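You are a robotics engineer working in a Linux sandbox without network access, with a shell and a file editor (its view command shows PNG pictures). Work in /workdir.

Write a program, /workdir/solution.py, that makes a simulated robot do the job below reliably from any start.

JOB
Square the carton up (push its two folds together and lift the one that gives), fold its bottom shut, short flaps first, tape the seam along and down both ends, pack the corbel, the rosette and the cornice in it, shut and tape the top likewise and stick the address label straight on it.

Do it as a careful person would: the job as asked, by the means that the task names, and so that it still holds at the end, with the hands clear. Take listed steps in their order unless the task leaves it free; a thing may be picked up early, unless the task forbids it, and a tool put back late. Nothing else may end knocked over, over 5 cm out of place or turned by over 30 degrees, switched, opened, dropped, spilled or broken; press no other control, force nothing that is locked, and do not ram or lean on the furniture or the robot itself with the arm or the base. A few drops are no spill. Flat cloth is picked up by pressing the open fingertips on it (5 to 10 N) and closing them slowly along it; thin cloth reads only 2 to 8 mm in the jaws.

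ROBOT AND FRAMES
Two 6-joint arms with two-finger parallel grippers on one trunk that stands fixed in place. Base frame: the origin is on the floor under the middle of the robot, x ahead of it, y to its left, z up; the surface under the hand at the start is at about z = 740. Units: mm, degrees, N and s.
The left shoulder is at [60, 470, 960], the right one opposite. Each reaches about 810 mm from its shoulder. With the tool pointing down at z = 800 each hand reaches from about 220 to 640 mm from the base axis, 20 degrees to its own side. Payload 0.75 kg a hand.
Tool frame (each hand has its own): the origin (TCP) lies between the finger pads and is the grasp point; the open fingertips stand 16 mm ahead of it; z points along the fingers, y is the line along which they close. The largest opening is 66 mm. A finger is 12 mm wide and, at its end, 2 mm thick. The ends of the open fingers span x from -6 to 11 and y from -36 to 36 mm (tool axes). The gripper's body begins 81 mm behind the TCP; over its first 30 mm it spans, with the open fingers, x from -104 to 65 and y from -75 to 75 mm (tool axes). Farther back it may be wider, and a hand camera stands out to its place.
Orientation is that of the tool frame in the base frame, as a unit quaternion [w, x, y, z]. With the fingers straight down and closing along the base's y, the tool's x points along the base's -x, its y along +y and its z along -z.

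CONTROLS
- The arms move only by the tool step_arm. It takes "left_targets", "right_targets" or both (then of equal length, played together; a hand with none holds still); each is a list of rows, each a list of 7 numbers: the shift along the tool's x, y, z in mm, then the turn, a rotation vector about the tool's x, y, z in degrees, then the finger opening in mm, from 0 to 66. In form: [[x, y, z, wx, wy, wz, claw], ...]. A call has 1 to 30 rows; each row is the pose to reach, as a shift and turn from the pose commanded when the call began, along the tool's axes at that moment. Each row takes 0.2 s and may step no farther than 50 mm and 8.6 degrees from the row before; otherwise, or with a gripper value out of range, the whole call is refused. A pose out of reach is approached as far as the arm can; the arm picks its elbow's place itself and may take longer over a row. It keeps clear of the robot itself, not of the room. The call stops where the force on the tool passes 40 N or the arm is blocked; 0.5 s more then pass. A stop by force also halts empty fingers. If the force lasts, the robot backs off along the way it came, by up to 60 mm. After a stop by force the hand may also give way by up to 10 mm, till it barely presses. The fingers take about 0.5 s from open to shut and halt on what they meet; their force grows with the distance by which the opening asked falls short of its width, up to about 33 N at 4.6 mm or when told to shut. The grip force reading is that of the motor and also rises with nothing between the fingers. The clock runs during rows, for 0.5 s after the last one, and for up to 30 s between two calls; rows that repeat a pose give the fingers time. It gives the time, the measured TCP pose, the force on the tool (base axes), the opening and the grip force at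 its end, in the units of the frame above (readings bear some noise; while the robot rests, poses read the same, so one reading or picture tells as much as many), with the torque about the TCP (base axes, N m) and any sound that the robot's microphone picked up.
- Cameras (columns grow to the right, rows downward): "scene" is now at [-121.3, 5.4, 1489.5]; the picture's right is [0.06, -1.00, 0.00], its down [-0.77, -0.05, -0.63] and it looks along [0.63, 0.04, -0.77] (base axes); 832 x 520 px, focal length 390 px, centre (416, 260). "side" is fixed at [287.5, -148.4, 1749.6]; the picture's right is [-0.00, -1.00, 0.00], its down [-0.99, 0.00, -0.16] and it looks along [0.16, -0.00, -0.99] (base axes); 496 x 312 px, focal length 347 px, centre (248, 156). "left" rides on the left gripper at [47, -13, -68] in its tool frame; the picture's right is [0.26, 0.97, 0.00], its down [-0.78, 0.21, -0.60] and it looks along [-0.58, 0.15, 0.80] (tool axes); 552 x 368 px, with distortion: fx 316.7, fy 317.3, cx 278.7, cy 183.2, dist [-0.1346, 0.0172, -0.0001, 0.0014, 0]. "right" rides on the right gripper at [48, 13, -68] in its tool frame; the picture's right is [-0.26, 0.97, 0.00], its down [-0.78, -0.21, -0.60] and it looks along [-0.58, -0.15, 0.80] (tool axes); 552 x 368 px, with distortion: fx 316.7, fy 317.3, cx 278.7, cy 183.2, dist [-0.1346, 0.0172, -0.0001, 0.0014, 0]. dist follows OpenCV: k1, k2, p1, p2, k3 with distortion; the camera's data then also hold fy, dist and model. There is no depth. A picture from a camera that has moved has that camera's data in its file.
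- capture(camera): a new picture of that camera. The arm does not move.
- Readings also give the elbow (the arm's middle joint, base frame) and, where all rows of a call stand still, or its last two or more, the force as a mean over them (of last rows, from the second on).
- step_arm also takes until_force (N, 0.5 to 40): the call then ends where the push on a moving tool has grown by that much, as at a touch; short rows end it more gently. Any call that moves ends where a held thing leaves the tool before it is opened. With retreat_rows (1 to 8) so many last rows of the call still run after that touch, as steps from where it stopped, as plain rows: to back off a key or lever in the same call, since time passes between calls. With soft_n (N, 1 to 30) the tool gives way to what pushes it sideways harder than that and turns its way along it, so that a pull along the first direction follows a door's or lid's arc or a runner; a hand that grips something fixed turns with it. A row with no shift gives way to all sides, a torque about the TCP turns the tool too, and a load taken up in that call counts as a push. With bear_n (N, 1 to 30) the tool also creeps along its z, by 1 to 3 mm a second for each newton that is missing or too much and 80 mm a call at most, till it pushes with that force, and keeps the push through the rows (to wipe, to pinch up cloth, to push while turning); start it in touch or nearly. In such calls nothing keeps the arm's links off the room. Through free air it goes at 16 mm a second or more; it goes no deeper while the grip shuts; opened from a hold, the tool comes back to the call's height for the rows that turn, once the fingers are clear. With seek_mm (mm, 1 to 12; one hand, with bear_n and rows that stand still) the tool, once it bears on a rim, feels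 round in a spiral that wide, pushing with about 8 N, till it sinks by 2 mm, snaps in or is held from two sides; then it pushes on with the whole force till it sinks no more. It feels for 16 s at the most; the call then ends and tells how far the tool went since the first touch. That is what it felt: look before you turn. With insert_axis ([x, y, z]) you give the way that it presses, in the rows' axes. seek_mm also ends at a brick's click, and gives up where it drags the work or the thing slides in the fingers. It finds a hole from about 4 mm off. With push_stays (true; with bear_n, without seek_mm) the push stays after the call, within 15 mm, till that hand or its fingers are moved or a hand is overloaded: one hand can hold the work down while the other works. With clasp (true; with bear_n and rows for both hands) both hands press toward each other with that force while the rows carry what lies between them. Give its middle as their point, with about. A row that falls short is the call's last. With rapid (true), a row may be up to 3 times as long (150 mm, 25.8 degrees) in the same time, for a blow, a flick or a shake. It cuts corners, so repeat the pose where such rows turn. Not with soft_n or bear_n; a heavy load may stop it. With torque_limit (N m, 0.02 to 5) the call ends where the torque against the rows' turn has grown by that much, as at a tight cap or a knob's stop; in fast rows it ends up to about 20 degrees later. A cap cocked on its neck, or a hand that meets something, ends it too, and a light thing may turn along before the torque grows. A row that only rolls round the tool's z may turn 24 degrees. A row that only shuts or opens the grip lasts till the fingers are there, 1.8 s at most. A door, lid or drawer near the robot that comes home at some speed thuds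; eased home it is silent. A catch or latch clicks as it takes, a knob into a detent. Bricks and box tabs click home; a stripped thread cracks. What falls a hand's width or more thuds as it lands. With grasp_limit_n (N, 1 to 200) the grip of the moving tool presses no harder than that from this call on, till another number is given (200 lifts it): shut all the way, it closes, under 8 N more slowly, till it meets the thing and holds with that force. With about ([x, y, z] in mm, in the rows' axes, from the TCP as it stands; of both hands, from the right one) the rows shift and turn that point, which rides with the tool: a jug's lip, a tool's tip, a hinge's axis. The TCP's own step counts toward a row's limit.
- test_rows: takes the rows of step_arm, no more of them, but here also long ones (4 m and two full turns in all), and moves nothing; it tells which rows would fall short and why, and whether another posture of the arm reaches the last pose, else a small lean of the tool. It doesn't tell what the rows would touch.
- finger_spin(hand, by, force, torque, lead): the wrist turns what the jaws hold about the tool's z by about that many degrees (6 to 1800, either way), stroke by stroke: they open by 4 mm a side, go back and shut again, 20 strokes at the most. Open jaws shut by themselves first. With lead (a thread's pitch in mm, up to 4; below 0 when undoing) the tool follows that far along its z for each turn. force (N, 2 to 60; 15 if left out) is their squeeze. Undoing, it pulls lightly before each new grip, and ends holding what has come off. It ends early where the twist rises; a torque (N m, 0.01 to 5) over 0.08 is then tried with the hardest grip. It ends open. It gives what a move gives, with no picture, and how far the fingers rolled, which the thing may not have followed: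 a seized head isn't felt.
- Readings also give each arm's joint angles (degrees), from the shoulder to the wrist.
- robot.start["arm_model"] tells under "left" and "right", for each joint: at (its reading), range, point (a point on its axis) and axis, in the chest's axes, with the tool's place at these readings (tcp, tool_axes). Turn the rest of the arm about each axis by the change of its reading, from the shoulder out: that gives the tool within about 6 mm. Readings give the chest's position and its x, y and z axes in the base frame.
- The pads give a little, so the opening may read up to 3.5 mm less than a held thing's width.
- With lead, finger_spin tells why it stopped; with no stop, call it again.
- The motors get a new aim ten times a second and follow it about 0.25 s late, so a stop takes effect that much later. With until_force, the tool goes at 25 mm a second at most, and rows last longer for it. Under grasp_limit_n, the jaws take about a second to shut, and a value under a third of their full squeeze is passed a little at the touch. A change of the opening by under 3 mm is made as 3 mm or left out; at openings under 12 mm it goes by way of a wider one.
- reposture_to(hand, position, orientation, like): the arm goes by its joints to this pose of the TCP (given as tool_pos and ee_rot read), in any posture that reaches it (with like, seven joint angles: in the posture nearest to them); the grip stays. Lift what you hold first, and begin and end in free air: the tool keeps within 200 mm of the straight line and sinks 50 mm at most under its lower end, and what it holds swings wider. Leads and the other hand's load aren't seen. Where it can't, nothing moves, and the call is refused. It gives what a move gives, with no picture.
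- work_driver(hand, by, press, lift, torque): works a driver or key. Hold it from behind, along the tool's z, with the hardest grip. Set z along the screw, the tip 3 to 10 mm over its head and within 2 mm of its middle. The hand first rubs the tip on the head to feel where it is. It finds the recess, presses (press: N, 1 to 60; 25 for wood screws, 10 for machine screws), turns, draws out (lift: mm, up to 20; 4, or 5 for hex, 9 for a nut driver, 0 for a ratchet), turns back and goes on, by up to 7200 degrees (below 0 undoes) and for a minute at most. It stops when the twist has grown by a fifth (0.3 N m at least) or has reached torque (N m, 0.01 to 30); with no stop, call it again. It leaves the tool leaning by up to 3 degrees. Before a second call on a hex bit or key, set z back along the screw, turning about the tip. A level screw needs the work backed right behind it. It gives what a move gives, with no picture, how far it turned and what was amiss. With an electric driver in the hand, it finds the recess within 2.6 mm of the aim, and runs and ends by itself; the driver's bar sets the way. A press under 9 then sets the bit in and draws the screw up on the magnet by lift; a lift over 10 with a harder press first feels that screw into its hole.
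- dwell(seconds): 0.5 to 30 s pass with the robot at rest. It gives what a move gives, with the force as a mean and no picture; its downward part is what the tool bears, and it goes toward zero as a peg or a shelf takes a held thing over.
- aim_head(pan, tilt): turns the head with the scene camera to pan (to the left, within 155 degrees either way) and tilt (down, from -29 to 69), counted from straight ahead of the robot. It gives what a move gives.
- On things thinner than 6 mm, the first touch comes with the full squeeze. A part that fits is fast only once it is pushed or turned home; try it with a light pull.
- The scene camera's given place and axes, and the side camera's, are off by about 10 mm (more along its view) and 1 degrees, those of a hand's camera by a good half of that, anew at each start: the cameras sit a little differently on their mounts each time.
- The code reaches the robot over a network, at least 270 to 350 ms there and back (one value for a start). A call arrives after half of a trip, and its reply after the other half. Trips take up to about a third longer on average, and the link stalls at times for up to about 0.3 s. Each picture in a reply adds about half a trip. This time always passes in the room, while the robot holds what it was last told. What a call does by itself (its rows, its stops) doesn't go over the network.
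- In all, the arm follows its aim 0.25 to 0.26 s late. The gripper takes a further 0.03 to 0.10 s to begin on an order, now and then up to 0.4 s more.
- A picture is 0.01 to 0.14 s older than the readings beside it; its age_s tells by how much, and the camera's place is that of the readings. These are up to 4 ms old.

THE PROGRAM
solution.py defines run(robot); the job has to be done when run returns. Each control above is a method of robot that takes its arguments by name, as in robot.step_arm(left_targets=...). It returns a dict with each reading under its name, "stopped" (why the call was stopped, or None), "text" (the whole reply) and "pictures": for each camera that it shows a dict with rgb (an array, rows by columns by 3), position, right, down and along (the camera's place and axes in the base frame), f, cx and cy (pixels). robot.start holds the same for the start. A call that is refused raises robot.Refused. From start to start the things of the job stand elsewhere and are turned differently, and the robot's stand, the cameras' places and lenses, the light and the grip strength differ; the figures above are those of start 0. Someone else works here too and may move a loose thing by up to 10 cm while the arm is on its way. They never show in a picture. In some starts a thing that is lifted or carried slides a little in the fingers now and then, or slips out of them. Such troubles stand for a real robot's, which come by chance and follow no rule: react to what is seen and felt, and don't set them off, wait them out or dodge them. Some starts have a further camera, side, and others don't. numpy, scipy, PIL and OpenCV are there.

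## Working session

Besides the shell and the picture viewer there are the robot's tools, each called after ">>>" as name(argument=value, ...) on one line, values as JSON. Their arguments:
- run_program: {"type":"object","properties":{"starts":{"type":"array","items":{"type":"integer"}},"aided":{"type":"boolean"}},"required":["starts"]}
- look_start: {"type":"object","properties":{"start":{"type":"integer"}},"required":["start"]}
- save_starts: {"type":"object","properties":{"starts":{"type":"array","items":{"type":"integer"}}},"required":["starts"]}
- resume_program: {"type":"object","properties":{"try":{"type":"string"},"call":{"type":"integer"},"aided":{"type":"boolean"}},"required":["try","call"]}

Start 0 reads:
clock: 0.0
left_tool_pos: [284.7, 46.7, 1057.5]
left_ee_rot: [-0.003, 0.003, 1.0, 0.007]
left_ft_force: [0.6, -0.6, -0.1]
left_moment: [0.05, 0.02, -0.03]
left_opening: 66.1
left_grasp_force: 0.2
left_joint angles: [62.0, 26.7, 0.0, 52.6, 0.0, 101.7, 61.7]
left_elbow: [147.9, 304.0, 1201.0]
right_tool_pos: [394.7, -352.3, 978.3]
right_ee_rot: [-0.007, -0.001, 1.0, -0.003]
right_ft_force: [0.4, -0.4, -0.3]
right_moment: [-0.03, -0.04, 0.01]
right_opening: 66.1
right_grasp_force: 0.0
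right_joint angles: [19.4, 1.8, 0.0, 103.7, 0.0, 75.4, 19.3]
right_elbow: [125.1, -447.2, 1258.2]
chest position: [-0.1, -0.0, 960.0]
chest axes: [[1.0, -0.0002, 0.0], [0.0002, 1.0, 0.0], [0.0, 0.0, 1.0]]
head pan, tilt: [3.6, 50.7]
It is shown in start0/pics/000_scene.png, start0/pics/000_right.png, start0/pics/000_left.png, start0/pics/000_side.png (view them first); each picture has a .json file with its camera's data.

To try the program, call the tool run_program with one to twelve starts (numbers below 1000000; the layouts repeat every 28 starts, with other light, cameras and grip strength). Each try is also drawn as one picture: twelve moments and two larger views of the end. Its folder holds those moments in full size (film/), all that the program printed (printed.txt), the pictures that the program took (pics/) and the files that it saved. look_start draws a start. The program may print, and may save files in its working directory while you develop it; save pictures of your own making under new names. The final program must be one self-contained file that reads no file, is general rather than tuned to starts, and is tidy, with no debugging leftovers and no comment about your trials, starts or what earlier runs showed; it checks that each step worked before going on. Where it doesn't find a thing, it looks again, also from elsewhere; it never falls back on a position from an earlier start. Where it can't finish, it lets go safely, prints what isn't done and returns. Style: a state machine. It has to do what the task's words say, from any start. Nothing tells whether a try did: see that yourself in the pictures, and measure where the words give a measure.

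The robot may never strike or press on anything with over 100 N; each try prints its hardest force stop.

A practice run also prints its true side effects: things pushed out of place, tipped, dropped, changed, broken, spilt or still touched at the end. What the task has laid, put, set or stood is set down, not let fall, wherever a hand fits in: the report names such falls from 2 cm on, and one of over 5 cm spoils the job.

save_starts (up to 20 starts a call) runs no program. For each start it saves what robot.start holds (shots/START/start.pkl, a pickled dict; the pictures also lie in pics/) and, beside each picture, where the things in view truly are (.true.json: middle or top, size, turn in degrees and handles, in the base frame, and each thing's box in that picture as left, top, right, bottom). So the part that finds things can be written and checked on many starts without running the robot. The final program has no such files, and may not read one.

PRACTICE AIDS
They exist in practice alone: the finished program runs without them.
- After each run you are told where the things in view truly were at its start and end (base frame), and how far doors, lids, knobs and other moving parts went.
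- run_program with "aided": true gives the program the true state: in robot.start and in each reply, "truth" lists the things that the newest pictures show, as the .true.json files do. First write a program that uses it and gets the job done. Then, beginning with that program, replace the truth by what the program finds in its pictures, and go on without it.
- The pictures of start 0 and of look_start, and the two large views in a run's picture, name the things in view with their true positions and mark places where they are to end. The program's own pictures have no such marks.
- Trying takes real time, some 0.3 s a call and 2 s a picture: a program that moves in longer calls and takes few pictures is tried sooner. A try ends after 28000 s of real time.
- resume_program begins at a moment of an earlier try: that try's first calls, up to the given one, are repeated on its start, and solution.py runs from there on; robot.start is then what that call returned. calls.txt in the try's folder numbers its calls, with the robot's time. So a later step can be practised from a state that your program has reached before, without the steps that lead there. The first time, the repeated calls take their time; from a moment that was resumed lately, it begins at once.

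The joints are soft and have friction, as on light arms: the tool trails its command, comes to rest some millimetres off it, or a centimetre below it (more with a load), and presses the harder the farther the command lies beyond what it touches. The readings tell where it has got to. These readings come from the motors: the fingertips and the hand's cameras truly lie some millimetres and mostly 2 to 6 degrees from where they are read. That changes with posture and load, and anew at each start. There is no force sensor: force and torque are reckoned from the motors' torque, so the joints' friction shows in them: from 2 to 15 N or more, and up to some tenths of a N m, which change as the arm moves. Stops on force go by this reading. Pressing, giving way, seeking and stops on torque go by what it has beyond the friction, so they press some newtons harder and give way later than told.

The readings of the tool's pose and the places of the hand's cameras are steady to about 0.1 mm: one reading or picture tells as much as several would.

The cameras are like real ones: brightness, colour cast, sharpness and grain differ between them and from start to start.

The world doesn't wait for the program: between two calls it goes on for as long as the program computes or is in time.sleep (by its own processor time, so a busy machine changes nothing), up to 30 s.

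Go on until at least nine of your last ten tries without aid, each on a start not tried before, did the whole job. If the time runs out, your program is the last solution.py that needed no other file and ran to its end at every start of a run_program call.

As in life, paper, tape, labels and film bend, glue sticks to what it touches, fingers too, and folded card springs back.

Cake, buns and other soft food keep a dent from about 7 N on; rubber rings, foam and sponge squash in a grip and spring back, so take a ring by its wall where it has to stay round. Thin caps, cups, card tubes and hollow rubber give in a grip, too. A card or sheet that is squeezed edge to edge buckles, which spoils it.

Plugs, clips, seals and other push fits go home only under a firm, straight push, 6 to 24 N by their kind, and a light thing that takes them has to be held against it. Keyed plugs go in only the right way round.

```bash
cd /workdir; ls -laR . | head -50; nproc; free -g; python3 -V; pip list 2>/dev/null
```

```text
.:
total 16
drwxr-xr-x  4 agent agent 4096 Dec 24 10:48 .
drwxr-xr-x 22 root  root  4096 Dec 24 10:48 ..
drwxr-xr-x  2 agent agent 4096 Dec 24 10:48 pics
drwxr-xr-x  3 agent agent 4096 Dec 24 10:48 start0

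./pics:
total 8
drwxr-xr-x 2 agent agent 4096 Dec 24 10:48 .
drwxr-xr-x 4 agent agent 4096 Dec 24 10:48 ..

./start0:
total 12
drwxr-xr-x 3 agent agent 4096 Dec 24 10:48 .
drwxr-xr-x 4 agent agent 4096 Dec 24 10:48 ..
drwxr-xr-x 2 agent agent 4096 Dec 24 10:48 pics

./start0/pics:
total 1388
drwxr-xr-x 2 agent agent   4096 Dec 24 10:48 .
drwxr-xr-x 3 agent agent   4096 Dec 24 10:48 ..
-rw-r--r-- 1 agent agent    274 Jan  1  1970 000_left.json
-rw-r--r-- 1 agent agent 253536 Jan  1  1970 000_left.png
-rw-r--r-- 1 agent agent    276 Jan  1  1970 000_right.json
-rw-r--r-- 1 agent agent 232986 Jan  1  1970 000_right.png
-rw-r--r-- 1 agent agent    194 Jan  1  1970 000_scene.json
-rw-r--r-- 1 agent agent 666176 Jan  1  1970 000_scene.png
-rw-r--r-- 1 agent agent    195 Jan  1  1970 000_side.json
-rw-r--r-- 1 agent agent 239292 Jan  1  1970 000_side.png
2
               total        used        free      shared  buff/cache   available
Mem:               3           0           3           0           0           3
Swap:              0           0           0
Python 3.13.15
```

View /workdir/start0/pics/000_scene.png

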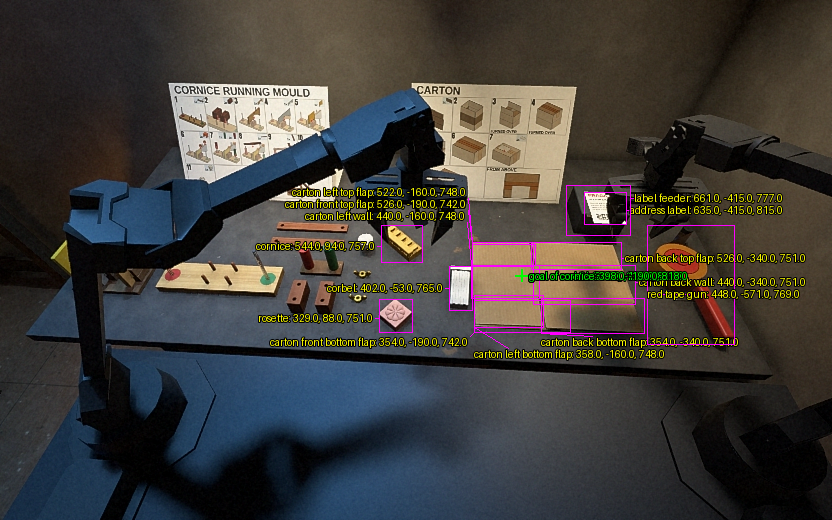

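View /workdir/start0/pics/000_side.png

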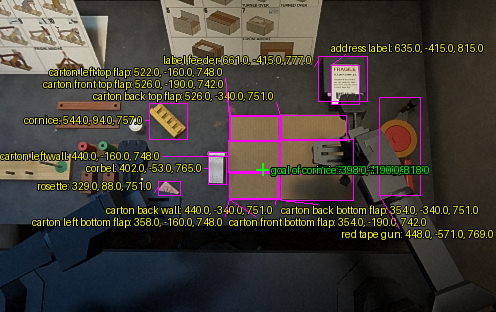

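View /workdir/start0/pics/000_left.png

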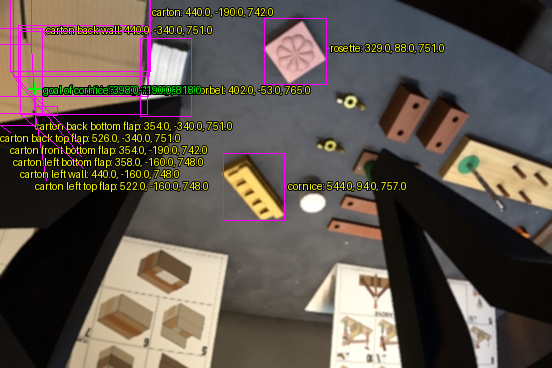

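View /workdir/start0/pics/000_right.png

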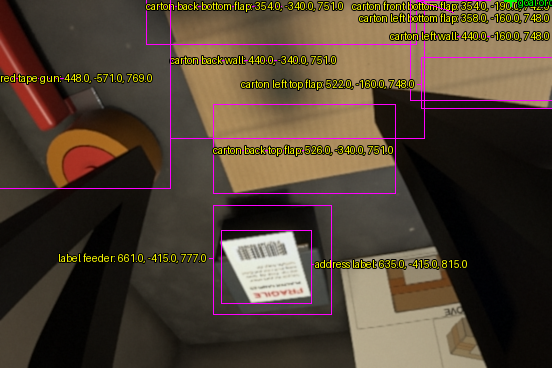

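>>> save_starts(starts=[0,1,2,3,4,5,6,7,8,9,10,11,12,13])

```text
shots/0: start.pkl, pics/000_scene.true.json, pics/000_right.true.json, pics/000_left.true.json, pics/000_side.true.json
shots/1: start.pkl, pics/000_scene.true.json, pics/000_right.true.json, pics/000_left.true.json, pics/000_side.true.json
shots/2: start.pkl, pics/000_scene.true.json, pics/000_right.true.json, pics/000_left.true.json, pics/000_side.true.json
shots/3: start.pkl, pics/000_scene.true.json, pics/000_right.true.json, pics/000_left.true.json, pics/000_side.true.json
shots/4: start.pkl, pics/000_scene.true.json, pics/000_right.true.json, pics/000_left.true.json, pics/000_side.true.json
shots/5: start.pkl, pics/000_scene.true.json, pics/000_right.true.json, pics/000_left.true.json, pics/000_side.true.json
shots/6: start.pkl, pics/000_scene.true.json, pics/000_right.true.json, pics/000_left.true.json, pics/000_side.true.json
shots/7: start.pkl, pics/000_scene.true.json, pics/000_right.true.json, pics/000_left.true.json, pics/000_side.true.json
shots/8: start.pkl, pics/000_scene.true.json, pics/000_right.true.json, pics/000_left.true.json, pics/000_side.true.json
shots/9: start.pkl, pics/000_scene.true.json, pics/000_right.true.json, pics/000_left.true.json, pics/000_side.true.json
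shots/10: start.pkl, pics/000_scene.true.json, pics/000_right.true.json, pics/000_left.true.json, pics/000_side.true.json
shots/11: start.pkl, pics/000_scene.true.json, pics/000_right.true.json, pics/000_left.true.json, pics/000_side.true.json
shots/12: start.pkl, pics/000_scene.true.json, pics/000_right.true.json, pics/000_left.true.json, pics/000_side.true.json
shots/13: start.pkl, pics/000_scene.true.json, pics/000_right.true.json, pics/000_left.true.json, pics/000_side.true.json
```

```bash
cd /workdir; cat start0/pics/*.json; python3 -c "
import numpy, scipy, cv2, PIL
print(numpy.__version__, scipy.__version__, cv2.__version__, PIL.__version__)
try:
    import matplotlib; print('mpl', matplotlib.__version__)
except Exception as e: print(e)
"; ls -R shots | head -40
```

```text
{"position": [238.4, 34.1, 1124.9], "right": [-0.2515, 0.9678, 0.0157], "down": [0.7811, 0.1934, 0.5937], "along": [0.5715, 0.1615, -0.8046], "f": 316.7, "cx": 278.7, "cy": 183.2, "fy": 317.3, "dist": [-0.1346, 0.0172, -0.0001, 0.0014, 0], "model": "radial", "age_s": 0.022}{"position": [348.4, -339.4, 1047.2], "right": [0.254, 0.9672, -0.0089], "down": [0.784, -0.2005, 0.5874], "along": [0.5664, -0.1561, -0.8092], "f": 316.7, "cx": 278.7, "cy": 183.2, "fy": 317.3, "dist": [-0.1346, 0.0172, -0.0001, 0.0014, 0], "model": "radial", "age_s": 0.023}{"position": [-121.3, 5.4, 1489.5], "right": [0.0628, -0.998, 0.0], "down": [-0.7722, -0.0486, -0.6335], "along": [0.6322, 0.0398, -0.7738], "f": 389.9, "cx": 416.0, "cy": 260.0, "age_s": 0.026}{"position": [287.5, -148.4, 1749.6], "right": [-0.0019, -1.0, 0.0], "down": [-0.9876, 0.0019, -0.1567], "along": [0.1567, -0.0003, -0.9876], "f": 346.8, "cx": 248.0, "cy": 156.0, "age_s": 0.043}2.3.5 1.16.1 4.12.0 12.3.0
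No module named 'matplotlib'
shots:
0
1
10
11
12
13
2
3
4
5
6
7
8
9

shots/0:
pics
start.pkl

shots/0/pics:
000_left.json
000_left.png
000_left.true.json
000_right.json
000_right.png
000_right.true.json
000_scene.json
000_scene.png
000_scene.true.json
000_side.json
000_side.png
000_side.true.json

shots/1:
pics
start.pkl

shots/1/pics:
000_left.json
```

```bash
cd /workdir; python3 -c "
import json
d=json.load(open('shots/0/pics/000_scene.true.json'))
print(type(d))
for t in (d if isinstance(d,list) else d.items()): print(t)
"; python3 -c "
import pickle
d=pickle.load(open('/workdir/shots/0/start.pkl','rb'))
for k,v in d.items():
    if k=='pictures':
        for c,p in v.items(): print(c,{a:(b.shape if hasattr(b,'shape') and a=='rgb' else b) for a,b in p.items()})
    else: print(k,':',v)
"
```

```text
<class 'dict'>
('time_s', 0.0)
('things', [{'name': 'carton', 'centre': [440.0, -190.0, 742.0], 'size': [210.0, 96.0, 4.0], 'yaw': -90.0, 'tilt': 0, 'foot_top_z': [740.0, 743.0]}, {'name': 'corbel', 'centre': [402.0, -53.0, 765.0], 'size': [85.0, 48.0, 50.0], 'yaw': 178.0, 'tilt': 0, 'foot_top_z': [740.0, 790.0], 'box': [449, 266, 472, 310]}, {'name': 'carton inside', 'top': [398.0, -190.0, 818.0], 'size': [198.0, 138.0], 'yaw': -90.0}, {'name': 'rosette', 'centre': [329.0, 88.0, 751.0], 'size': [52.0, 52.0, 22.0], 'yaw': 141.0, 'tilt': 0, 'foot_top_z': [740.0, 762.0], 'box': [379, 299, 412, 332]}, {'name': 'cornice', 'centre': [544.0, 94.0, 757.0], 'size': [110.0, 44.0, 34.0], 'yaw': 46.0, 'tilt': 0, 'foot_top_z': [740.0, 774.0], 'box': [381, 225, 422, 262]}, {'name': 'address label', 'centre': [635.0, -415.0, 815.0], 'size': [76.0, 114.0, 0.0], 'yaw': -90.0, 'tilt': 0, 'foot_top_z': [814.0, 816.0], 'box': [584, 192, 626, 224]}, {'name': 'carton back bottom flap', 'centre':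 [354.0, -340.0, 751.0], 'handles': [[324.0, -374.0, 751.0]], 'moves': 'turns', 'axis': [0.0, -1.0, 0.0], 'pivot': [392.0, -340.0, 751.0], 'now': 0.0, 'shut_open': [90.0, 0.0], 'box': [541, 298, 644, 333]}, {'name': 'carton back wall', 'centre': [440.0, -340.0, 751.0], 'moves': 'turns', 'axis': [-1.0, 0.0, 0.0], 'pivot': [440.0, -445.0, 749.0], 'now': 178.0, 'shut_open': [90.0, 0.0], 'box': [533, 265, 635, 304]}, {'name': 'carton back top flap', 'centre': [526.0, -340.0, 751.0], 'handles': [[556.0, -340.0, 751.0]], 'moves': 'turns', 'axis': [0.0, 1.0, 0.0], 'pivot': [488.0, -340.0, 751.0], 'now': 0.0, 'shut_open': [90.0, 0.0], 'box': [531, 242, 621, 269]}, {'name': 'carton front bottom flap', 'centre': [354.0, -190.0, 742.0], 'handles': [[324.0, -156.0, 742.0]], 'moves': 'turns', 'axis': [0.0, 1.0, 0.0], 'pivot': [392.0, -190.0, 742.0], 'now': 0.0, 'shut_open': [90.0, 0.0], 'box': [474, 300, 570, 332]}, {'name': 'carton left bottom flap', 'centre': [358.0, -160.0, 748.0], 'handles': [[328.0, -184.0, 749.0]], 'moves': 'turns', 'axis': [0.0, -1.0, 0.03], 'pivot': [396.0, -160.0, 748.0], 'now': 0.0, 'shut_open': [90.0, 0.0], 'box': [474, 295, 543, 327]}, {'name': 'carton left wall', 'centre': [440.0, -160.0, 748.0], 'moves': 'turns', 'axis': [-1.0, 0.0, 0.0], 'pivot': [440.0, -235.0, 749.0], 'now': 2.0, 'shut_open': [90.0, 0.0], 'box': [471, 265, 539, 298]}, {'name': 'red tape gun', 'centre': [448.0, -571.0, 769.0], 'size': [307.0, 125.0, 58.0], 'yaw': 2.0, 'tilt': 0, 'foot_top_z': [740.0, 798.0], 'handles': [[356.0, -592.0, 769.0]], 'box': [647, 225, 734, 344]}, {'name': 'carton front top flap', 'centre': [526.0, -190.0, 742.0], 'handles': [[556.0, -190.0, 742.0]], 'moves': 'turns', 'axis': [0.0, -1.0, 0.0], 'pivot': [488.0, -190.0, 742.0], 'now': 0.0, 'shut_open': [90.0,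 0.0], 'box': [472, 244, 535, 265]}, {'name': 'carton left top flap', 'centre': [522.0, -160.0, 748.0], 'handles': [[552.0, -160.0, 748.0]], 'moves': 'turns', 'axis': [0.0, 1.0, -0.03], 'pivot': [484.0, -160.0, 748.0], 'now': 0.0, 'shut_open': [90.0, 0.0], 'box': [472, 242, 533, 266]}, {'name': 'label feeder', 'centre': [661.0, -415.0, 777.0], 'size': [120.0, 118.0, 75.0], 'yaw': -90.0, 'tilt': 0, 'foot_top_z': [740.0, 815.0], 'box': [566, 185, 630, 235]}])
stopped : None
text : clock: 0.0
left_tool_pos: [284.7, 46.7, 1057.5]
left_ee_rot: [-0.003, 0.003, 1.0, 0.007]
left_ft_force: [0.6, -0.6, -0.1]
left_moment: [0.05, 0.02, -0.03]
left_opening: 66.1
left_grasp_force: 0.2
left_joint angles: [62.0, 26.7, 0.0, 52.6, 0.0, 101.7, 61.7]
left_elbow: [147.9, 304.0, 1201.0]
right_tool_pos: [394.7, -352.3, 978.3]
right_ee_rot: [-0.007, -0.001, 1.0, -0.003]
right_ft_force: [0.4, -0.4, -0.3]
right_moment: [-0.03, -0.04, 0.01]
right_opening: 66.1
right_grasp_force: 0.0
right_joint angles: [19.4, 1.8, 0.0, 103.7, 0.0, 75.4, 19.3]
right_elbow: [125.1, -447.2, 1258.2]
chest position: [-0.1, -0.0, 960.0]
chest axes: [[1.0, -0.0002, 0.0], [0.0002, 1.0, 0.0], [0.0, 0.0, 1.0]]
head pan, tilt: [3.6, 50.7]
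clock : 0.0
left_tool_pos : [284.7, 46.7, 1057.5]
left_ee_rot : [-0.003, 0.003, 1.0, 0.007]
left_ft_force : [0.6, -0.6, -0.1]
left_moment : [0.05, 0.02, -0.03]
left_opening : 66.1
left_grasp_force : 0.2
left_joint angles : [62.0, 26.7, 0.0, 52.6, 0.0, 101.7, 61.7]
left_elbow : [147.9, 304.0, 1201.0]
right_tool_pos : [394.7, -352.3, 978.3]
right_ee_rot : [-0.007, -0.001, 1.0, -0.003]
right_ft_force : [0.4, -0.4, -0.3]
right_moment : [-0.03, -0.04, 0.01]
right_opening : 66.1
right_grasp_force : 0.0
right_joint angles : [19.4, 1.8, 0.0, 103.7, 0.0, 75.4, 19.3]
right_elbow : [125.1, -447.2, 1258.2]
chest position : [-0.1, -0.0, 960.0]
chest axes : [[1.0, -0.0002, 0.0], [0.0002, 1.0, 0.0], [0.0, 0.0, 1.0]]
head pan, tilt : [3.6, 50.7]
scene {'position': array([-121.3,    5.4, 1489.5]), 'right': array([ 0.0628, -0.998 ,  0.    ]), 'down': array([-0.7722, -0.0486, -0.6335]), 'along': array([ 0.6322,  0.0398, -0.7738]), 'f': 389.9, 'cx': 416.0, 'cy': 260.0, 'age_s': 0.026, 'rgb': (520, 832, 3)}
right {'position': array([ 348.4, -339.4, 1047.2]), 'right': array([ 0.254 ,  0.9672, -0.0089]), 'down': array([ 0.784 , -0.2005,  0.5874]), 'along': array([ 0.5664, -0.1561, -0.8092]), 'f': 316.7, 'cx': 278.7, 'cy': 183.2, 'fy': 317.3, 'dist': array([-1.346e-01,  1.720e-02, -1.000e-04,  1.400e-03,  0.000e+00]), 'model': 'radial', 'age_s': 0.023, 'rgb': (368, 552, 3)}
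left {'position': array([ 238.4,   34.1, 1124.9]), 'right': array([-0.2515,  0.9678,  0.0157]), 'down': array([0.7811, 0.1934, 0.5937]), 'along': array([ 0.5715,  0.1615, -0.8046]), 'f': 316.7, 'cx': 278.7, 'cy': 183.2, 'fy': 317.3, 'dist': array([-1.346e-01,  1.720e-02, -1.000e-04,  1.400e-03,  0.000e+00]), 'model': 'radial', 'age_s': 0.022, 'rgb': (368, 552, 3)}
side {'position': array([ 287.5, -148.4, 1749.6]), 'right': array([-0.0019, -1.    ,  0.    ]), 'down': array([-0.9876,  0.0019, -0.1567]), 'along': array([ 1.567e-01, -3.000e-04, -9.876e-01]), 'f': 346.8, 'cx': 248.0, 'cy': 156.0, 'age_s': 0.043, 'rgb': (312, 496, 3)}
arm_model : {'left': {'at': [62.02, 26.7, 0.0, 52.55, 0.04, 101.71, 61.73], 'range': [[-175.0, 175.0], [-104.0, 70.0], [0.0, 0.0], [2.0, 178.0], [-175.0, 175.0], [-105.0, 126.0], [-175.0, 175.0]], 'point': [[60.0, 470.0, -48.0], [60.0, 470.0, 0.0], [60.0, 470.0, 0.0], [148.2, 304.0, 241.2], [240.4, 130.4, 278.5], [286.5, 43.7, 297.2], [285.6, 45.2, 192.5]], 'axis': [[0.0, 0.0, -1.0], [0.8831, 0.4691, 0.0], [0.0, 0.0, 0.0], [0.8831, 0.4691, 0.0], [-0.4609, 0.8677, -0.1865], [0.8832, 0.469, -0.0008], [0.0086, -0.0145, 0.9999]], 'slides': [False, False, False, False, False, False, False], 'tcp': [284.8, 46.6, 97.5], 'tool_axes': [[-1.0, 0.0045, 0.0078], [0.0046, 0.9999, 0.0145], [-0.0078, 0.0145, -0.9999]]}, 'right': {'at': [19.41, 1.79, 0.0, 103.65, -0.01, 75.45, 19.28], 'range': [[-175.0, 175.0], [-104.0, 70.0], [0.0, 0.0], [2.0, 178.0], [-175.0, 175.0], [-105.0, 126.0], [-175.0, 175.0]], 'point': [[60.0, -470.0, -48.1], [60.0, -470.0, 0.0], [60.0, -470.0, 0.0], [125.0, -447.1, 298.0], [306.8, -383.0, 244.8], [397.7, -351.0, 218.1], [396.2, -351.6, 113.4]], 'axis': [[0.0, 0.0, 1.0], [-0.3323, 0.9432, 0.0], [0.0, 0.0, 0.0], [-0.3323, 0.9432, 0.0],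 [0.9091, 0.3204, -0.2662], [-0.3324, 0.9431, -0.0002], [-0.0145, -0.0053, -0.9999]], 'slides': [False, False, False, False, False, False, False], 'tcp': [394.9, -352.1, 18.4], 'tool_axes': [[-0.9999, -0.0016, 0.0137], [-0.0016, 1.0, -0.0053], [-0.0137, -0.0053, -0.9999]]}}
```

View /workdir/shots/0/pics/000_scene.png

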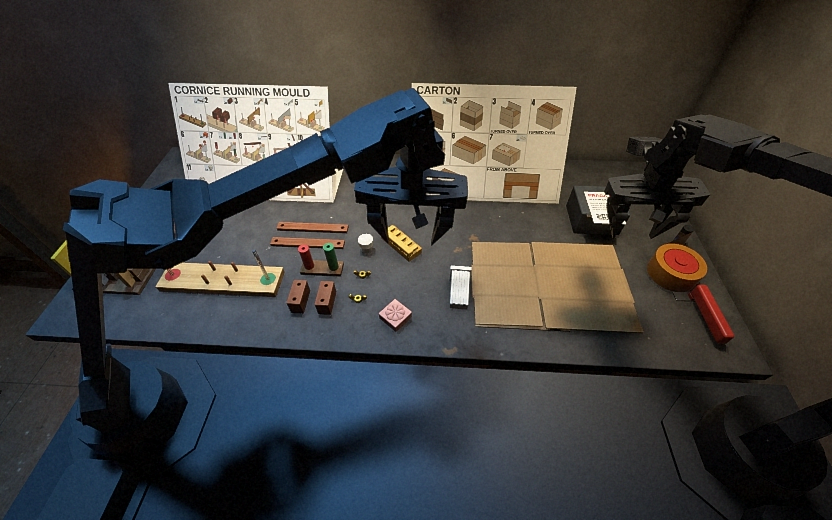

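>>> save_starts(starts=[14,15,16,17,18,19,20,21,22,23,24,25,26,27])

```text
shots/14: start.pkl, pics/000_scene.true.json, pics/000_right.true.json, pics/000_left.true.json, pics/000_side.true.json
shots/15: start.pkl, pics/000_scene.true.json, pics/000_right.true.json, pics/000_left.true.json, pics/000_side.true.json
shots/16: start.pkl, pics/000_scene.true.json, pics/000_right.true.json, pics/000_left.true.json, pics/000_side.true.json
shots/17: start.pkl, pics/000_scene.true.json, pics/000_right.true.json, pics/000_left.true.json, pics/000_side.true.json
shots/18: start.pkl, pics/000_scene.true.json, pics/000_right.true.json, pics/000_left.true.json, pics/000_side.true.json
shots/19: start.pkl, pics/000_scene.true.json, pics/000_right.true.json, pics/000_left.true.json, pics/000_side.true.json
shots/20: start.pkl, pics/000_scene.true.json, pics/000_right.true.json, pics/000_left.true.json, pics/000_side.true.json
shots/21: start.pkl, pics/000_scene.true.json, pics/000_right.true.json, pics/000_left.true.json, pics/000_side.true.json
shots/22: start.pkl, pics/000_scene.true.json, pics/000_right.true.json, pics/000_left.true.json, pics/000_side.true.json
shots/23: start.pkl, pics/000_scene.true.json, pics/000_right.true.json, pics/000_left.true.json, pics/000_side.true.json
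shots/24: start.pkl, pics/000_scene.true.json, pics/000_right.true.json, pics/000_left.true.json, pics/000_side.true.json
shots/25: start.pkl, pics/000_scene.true.json, pics/000_right.true.json, pics/000_left.true.json, pics/000_side.true.json
shots/26: start.pkl, pics/000_scene.true.json, pics/000_right.true.json, pics/000_left.true.json, pics/000_side.true.json
shots/27: start.pkl, pics/000_scene.true.json, pics/000_right.true.json, pics/000_left.true.json, pics/000_side.true.json
```

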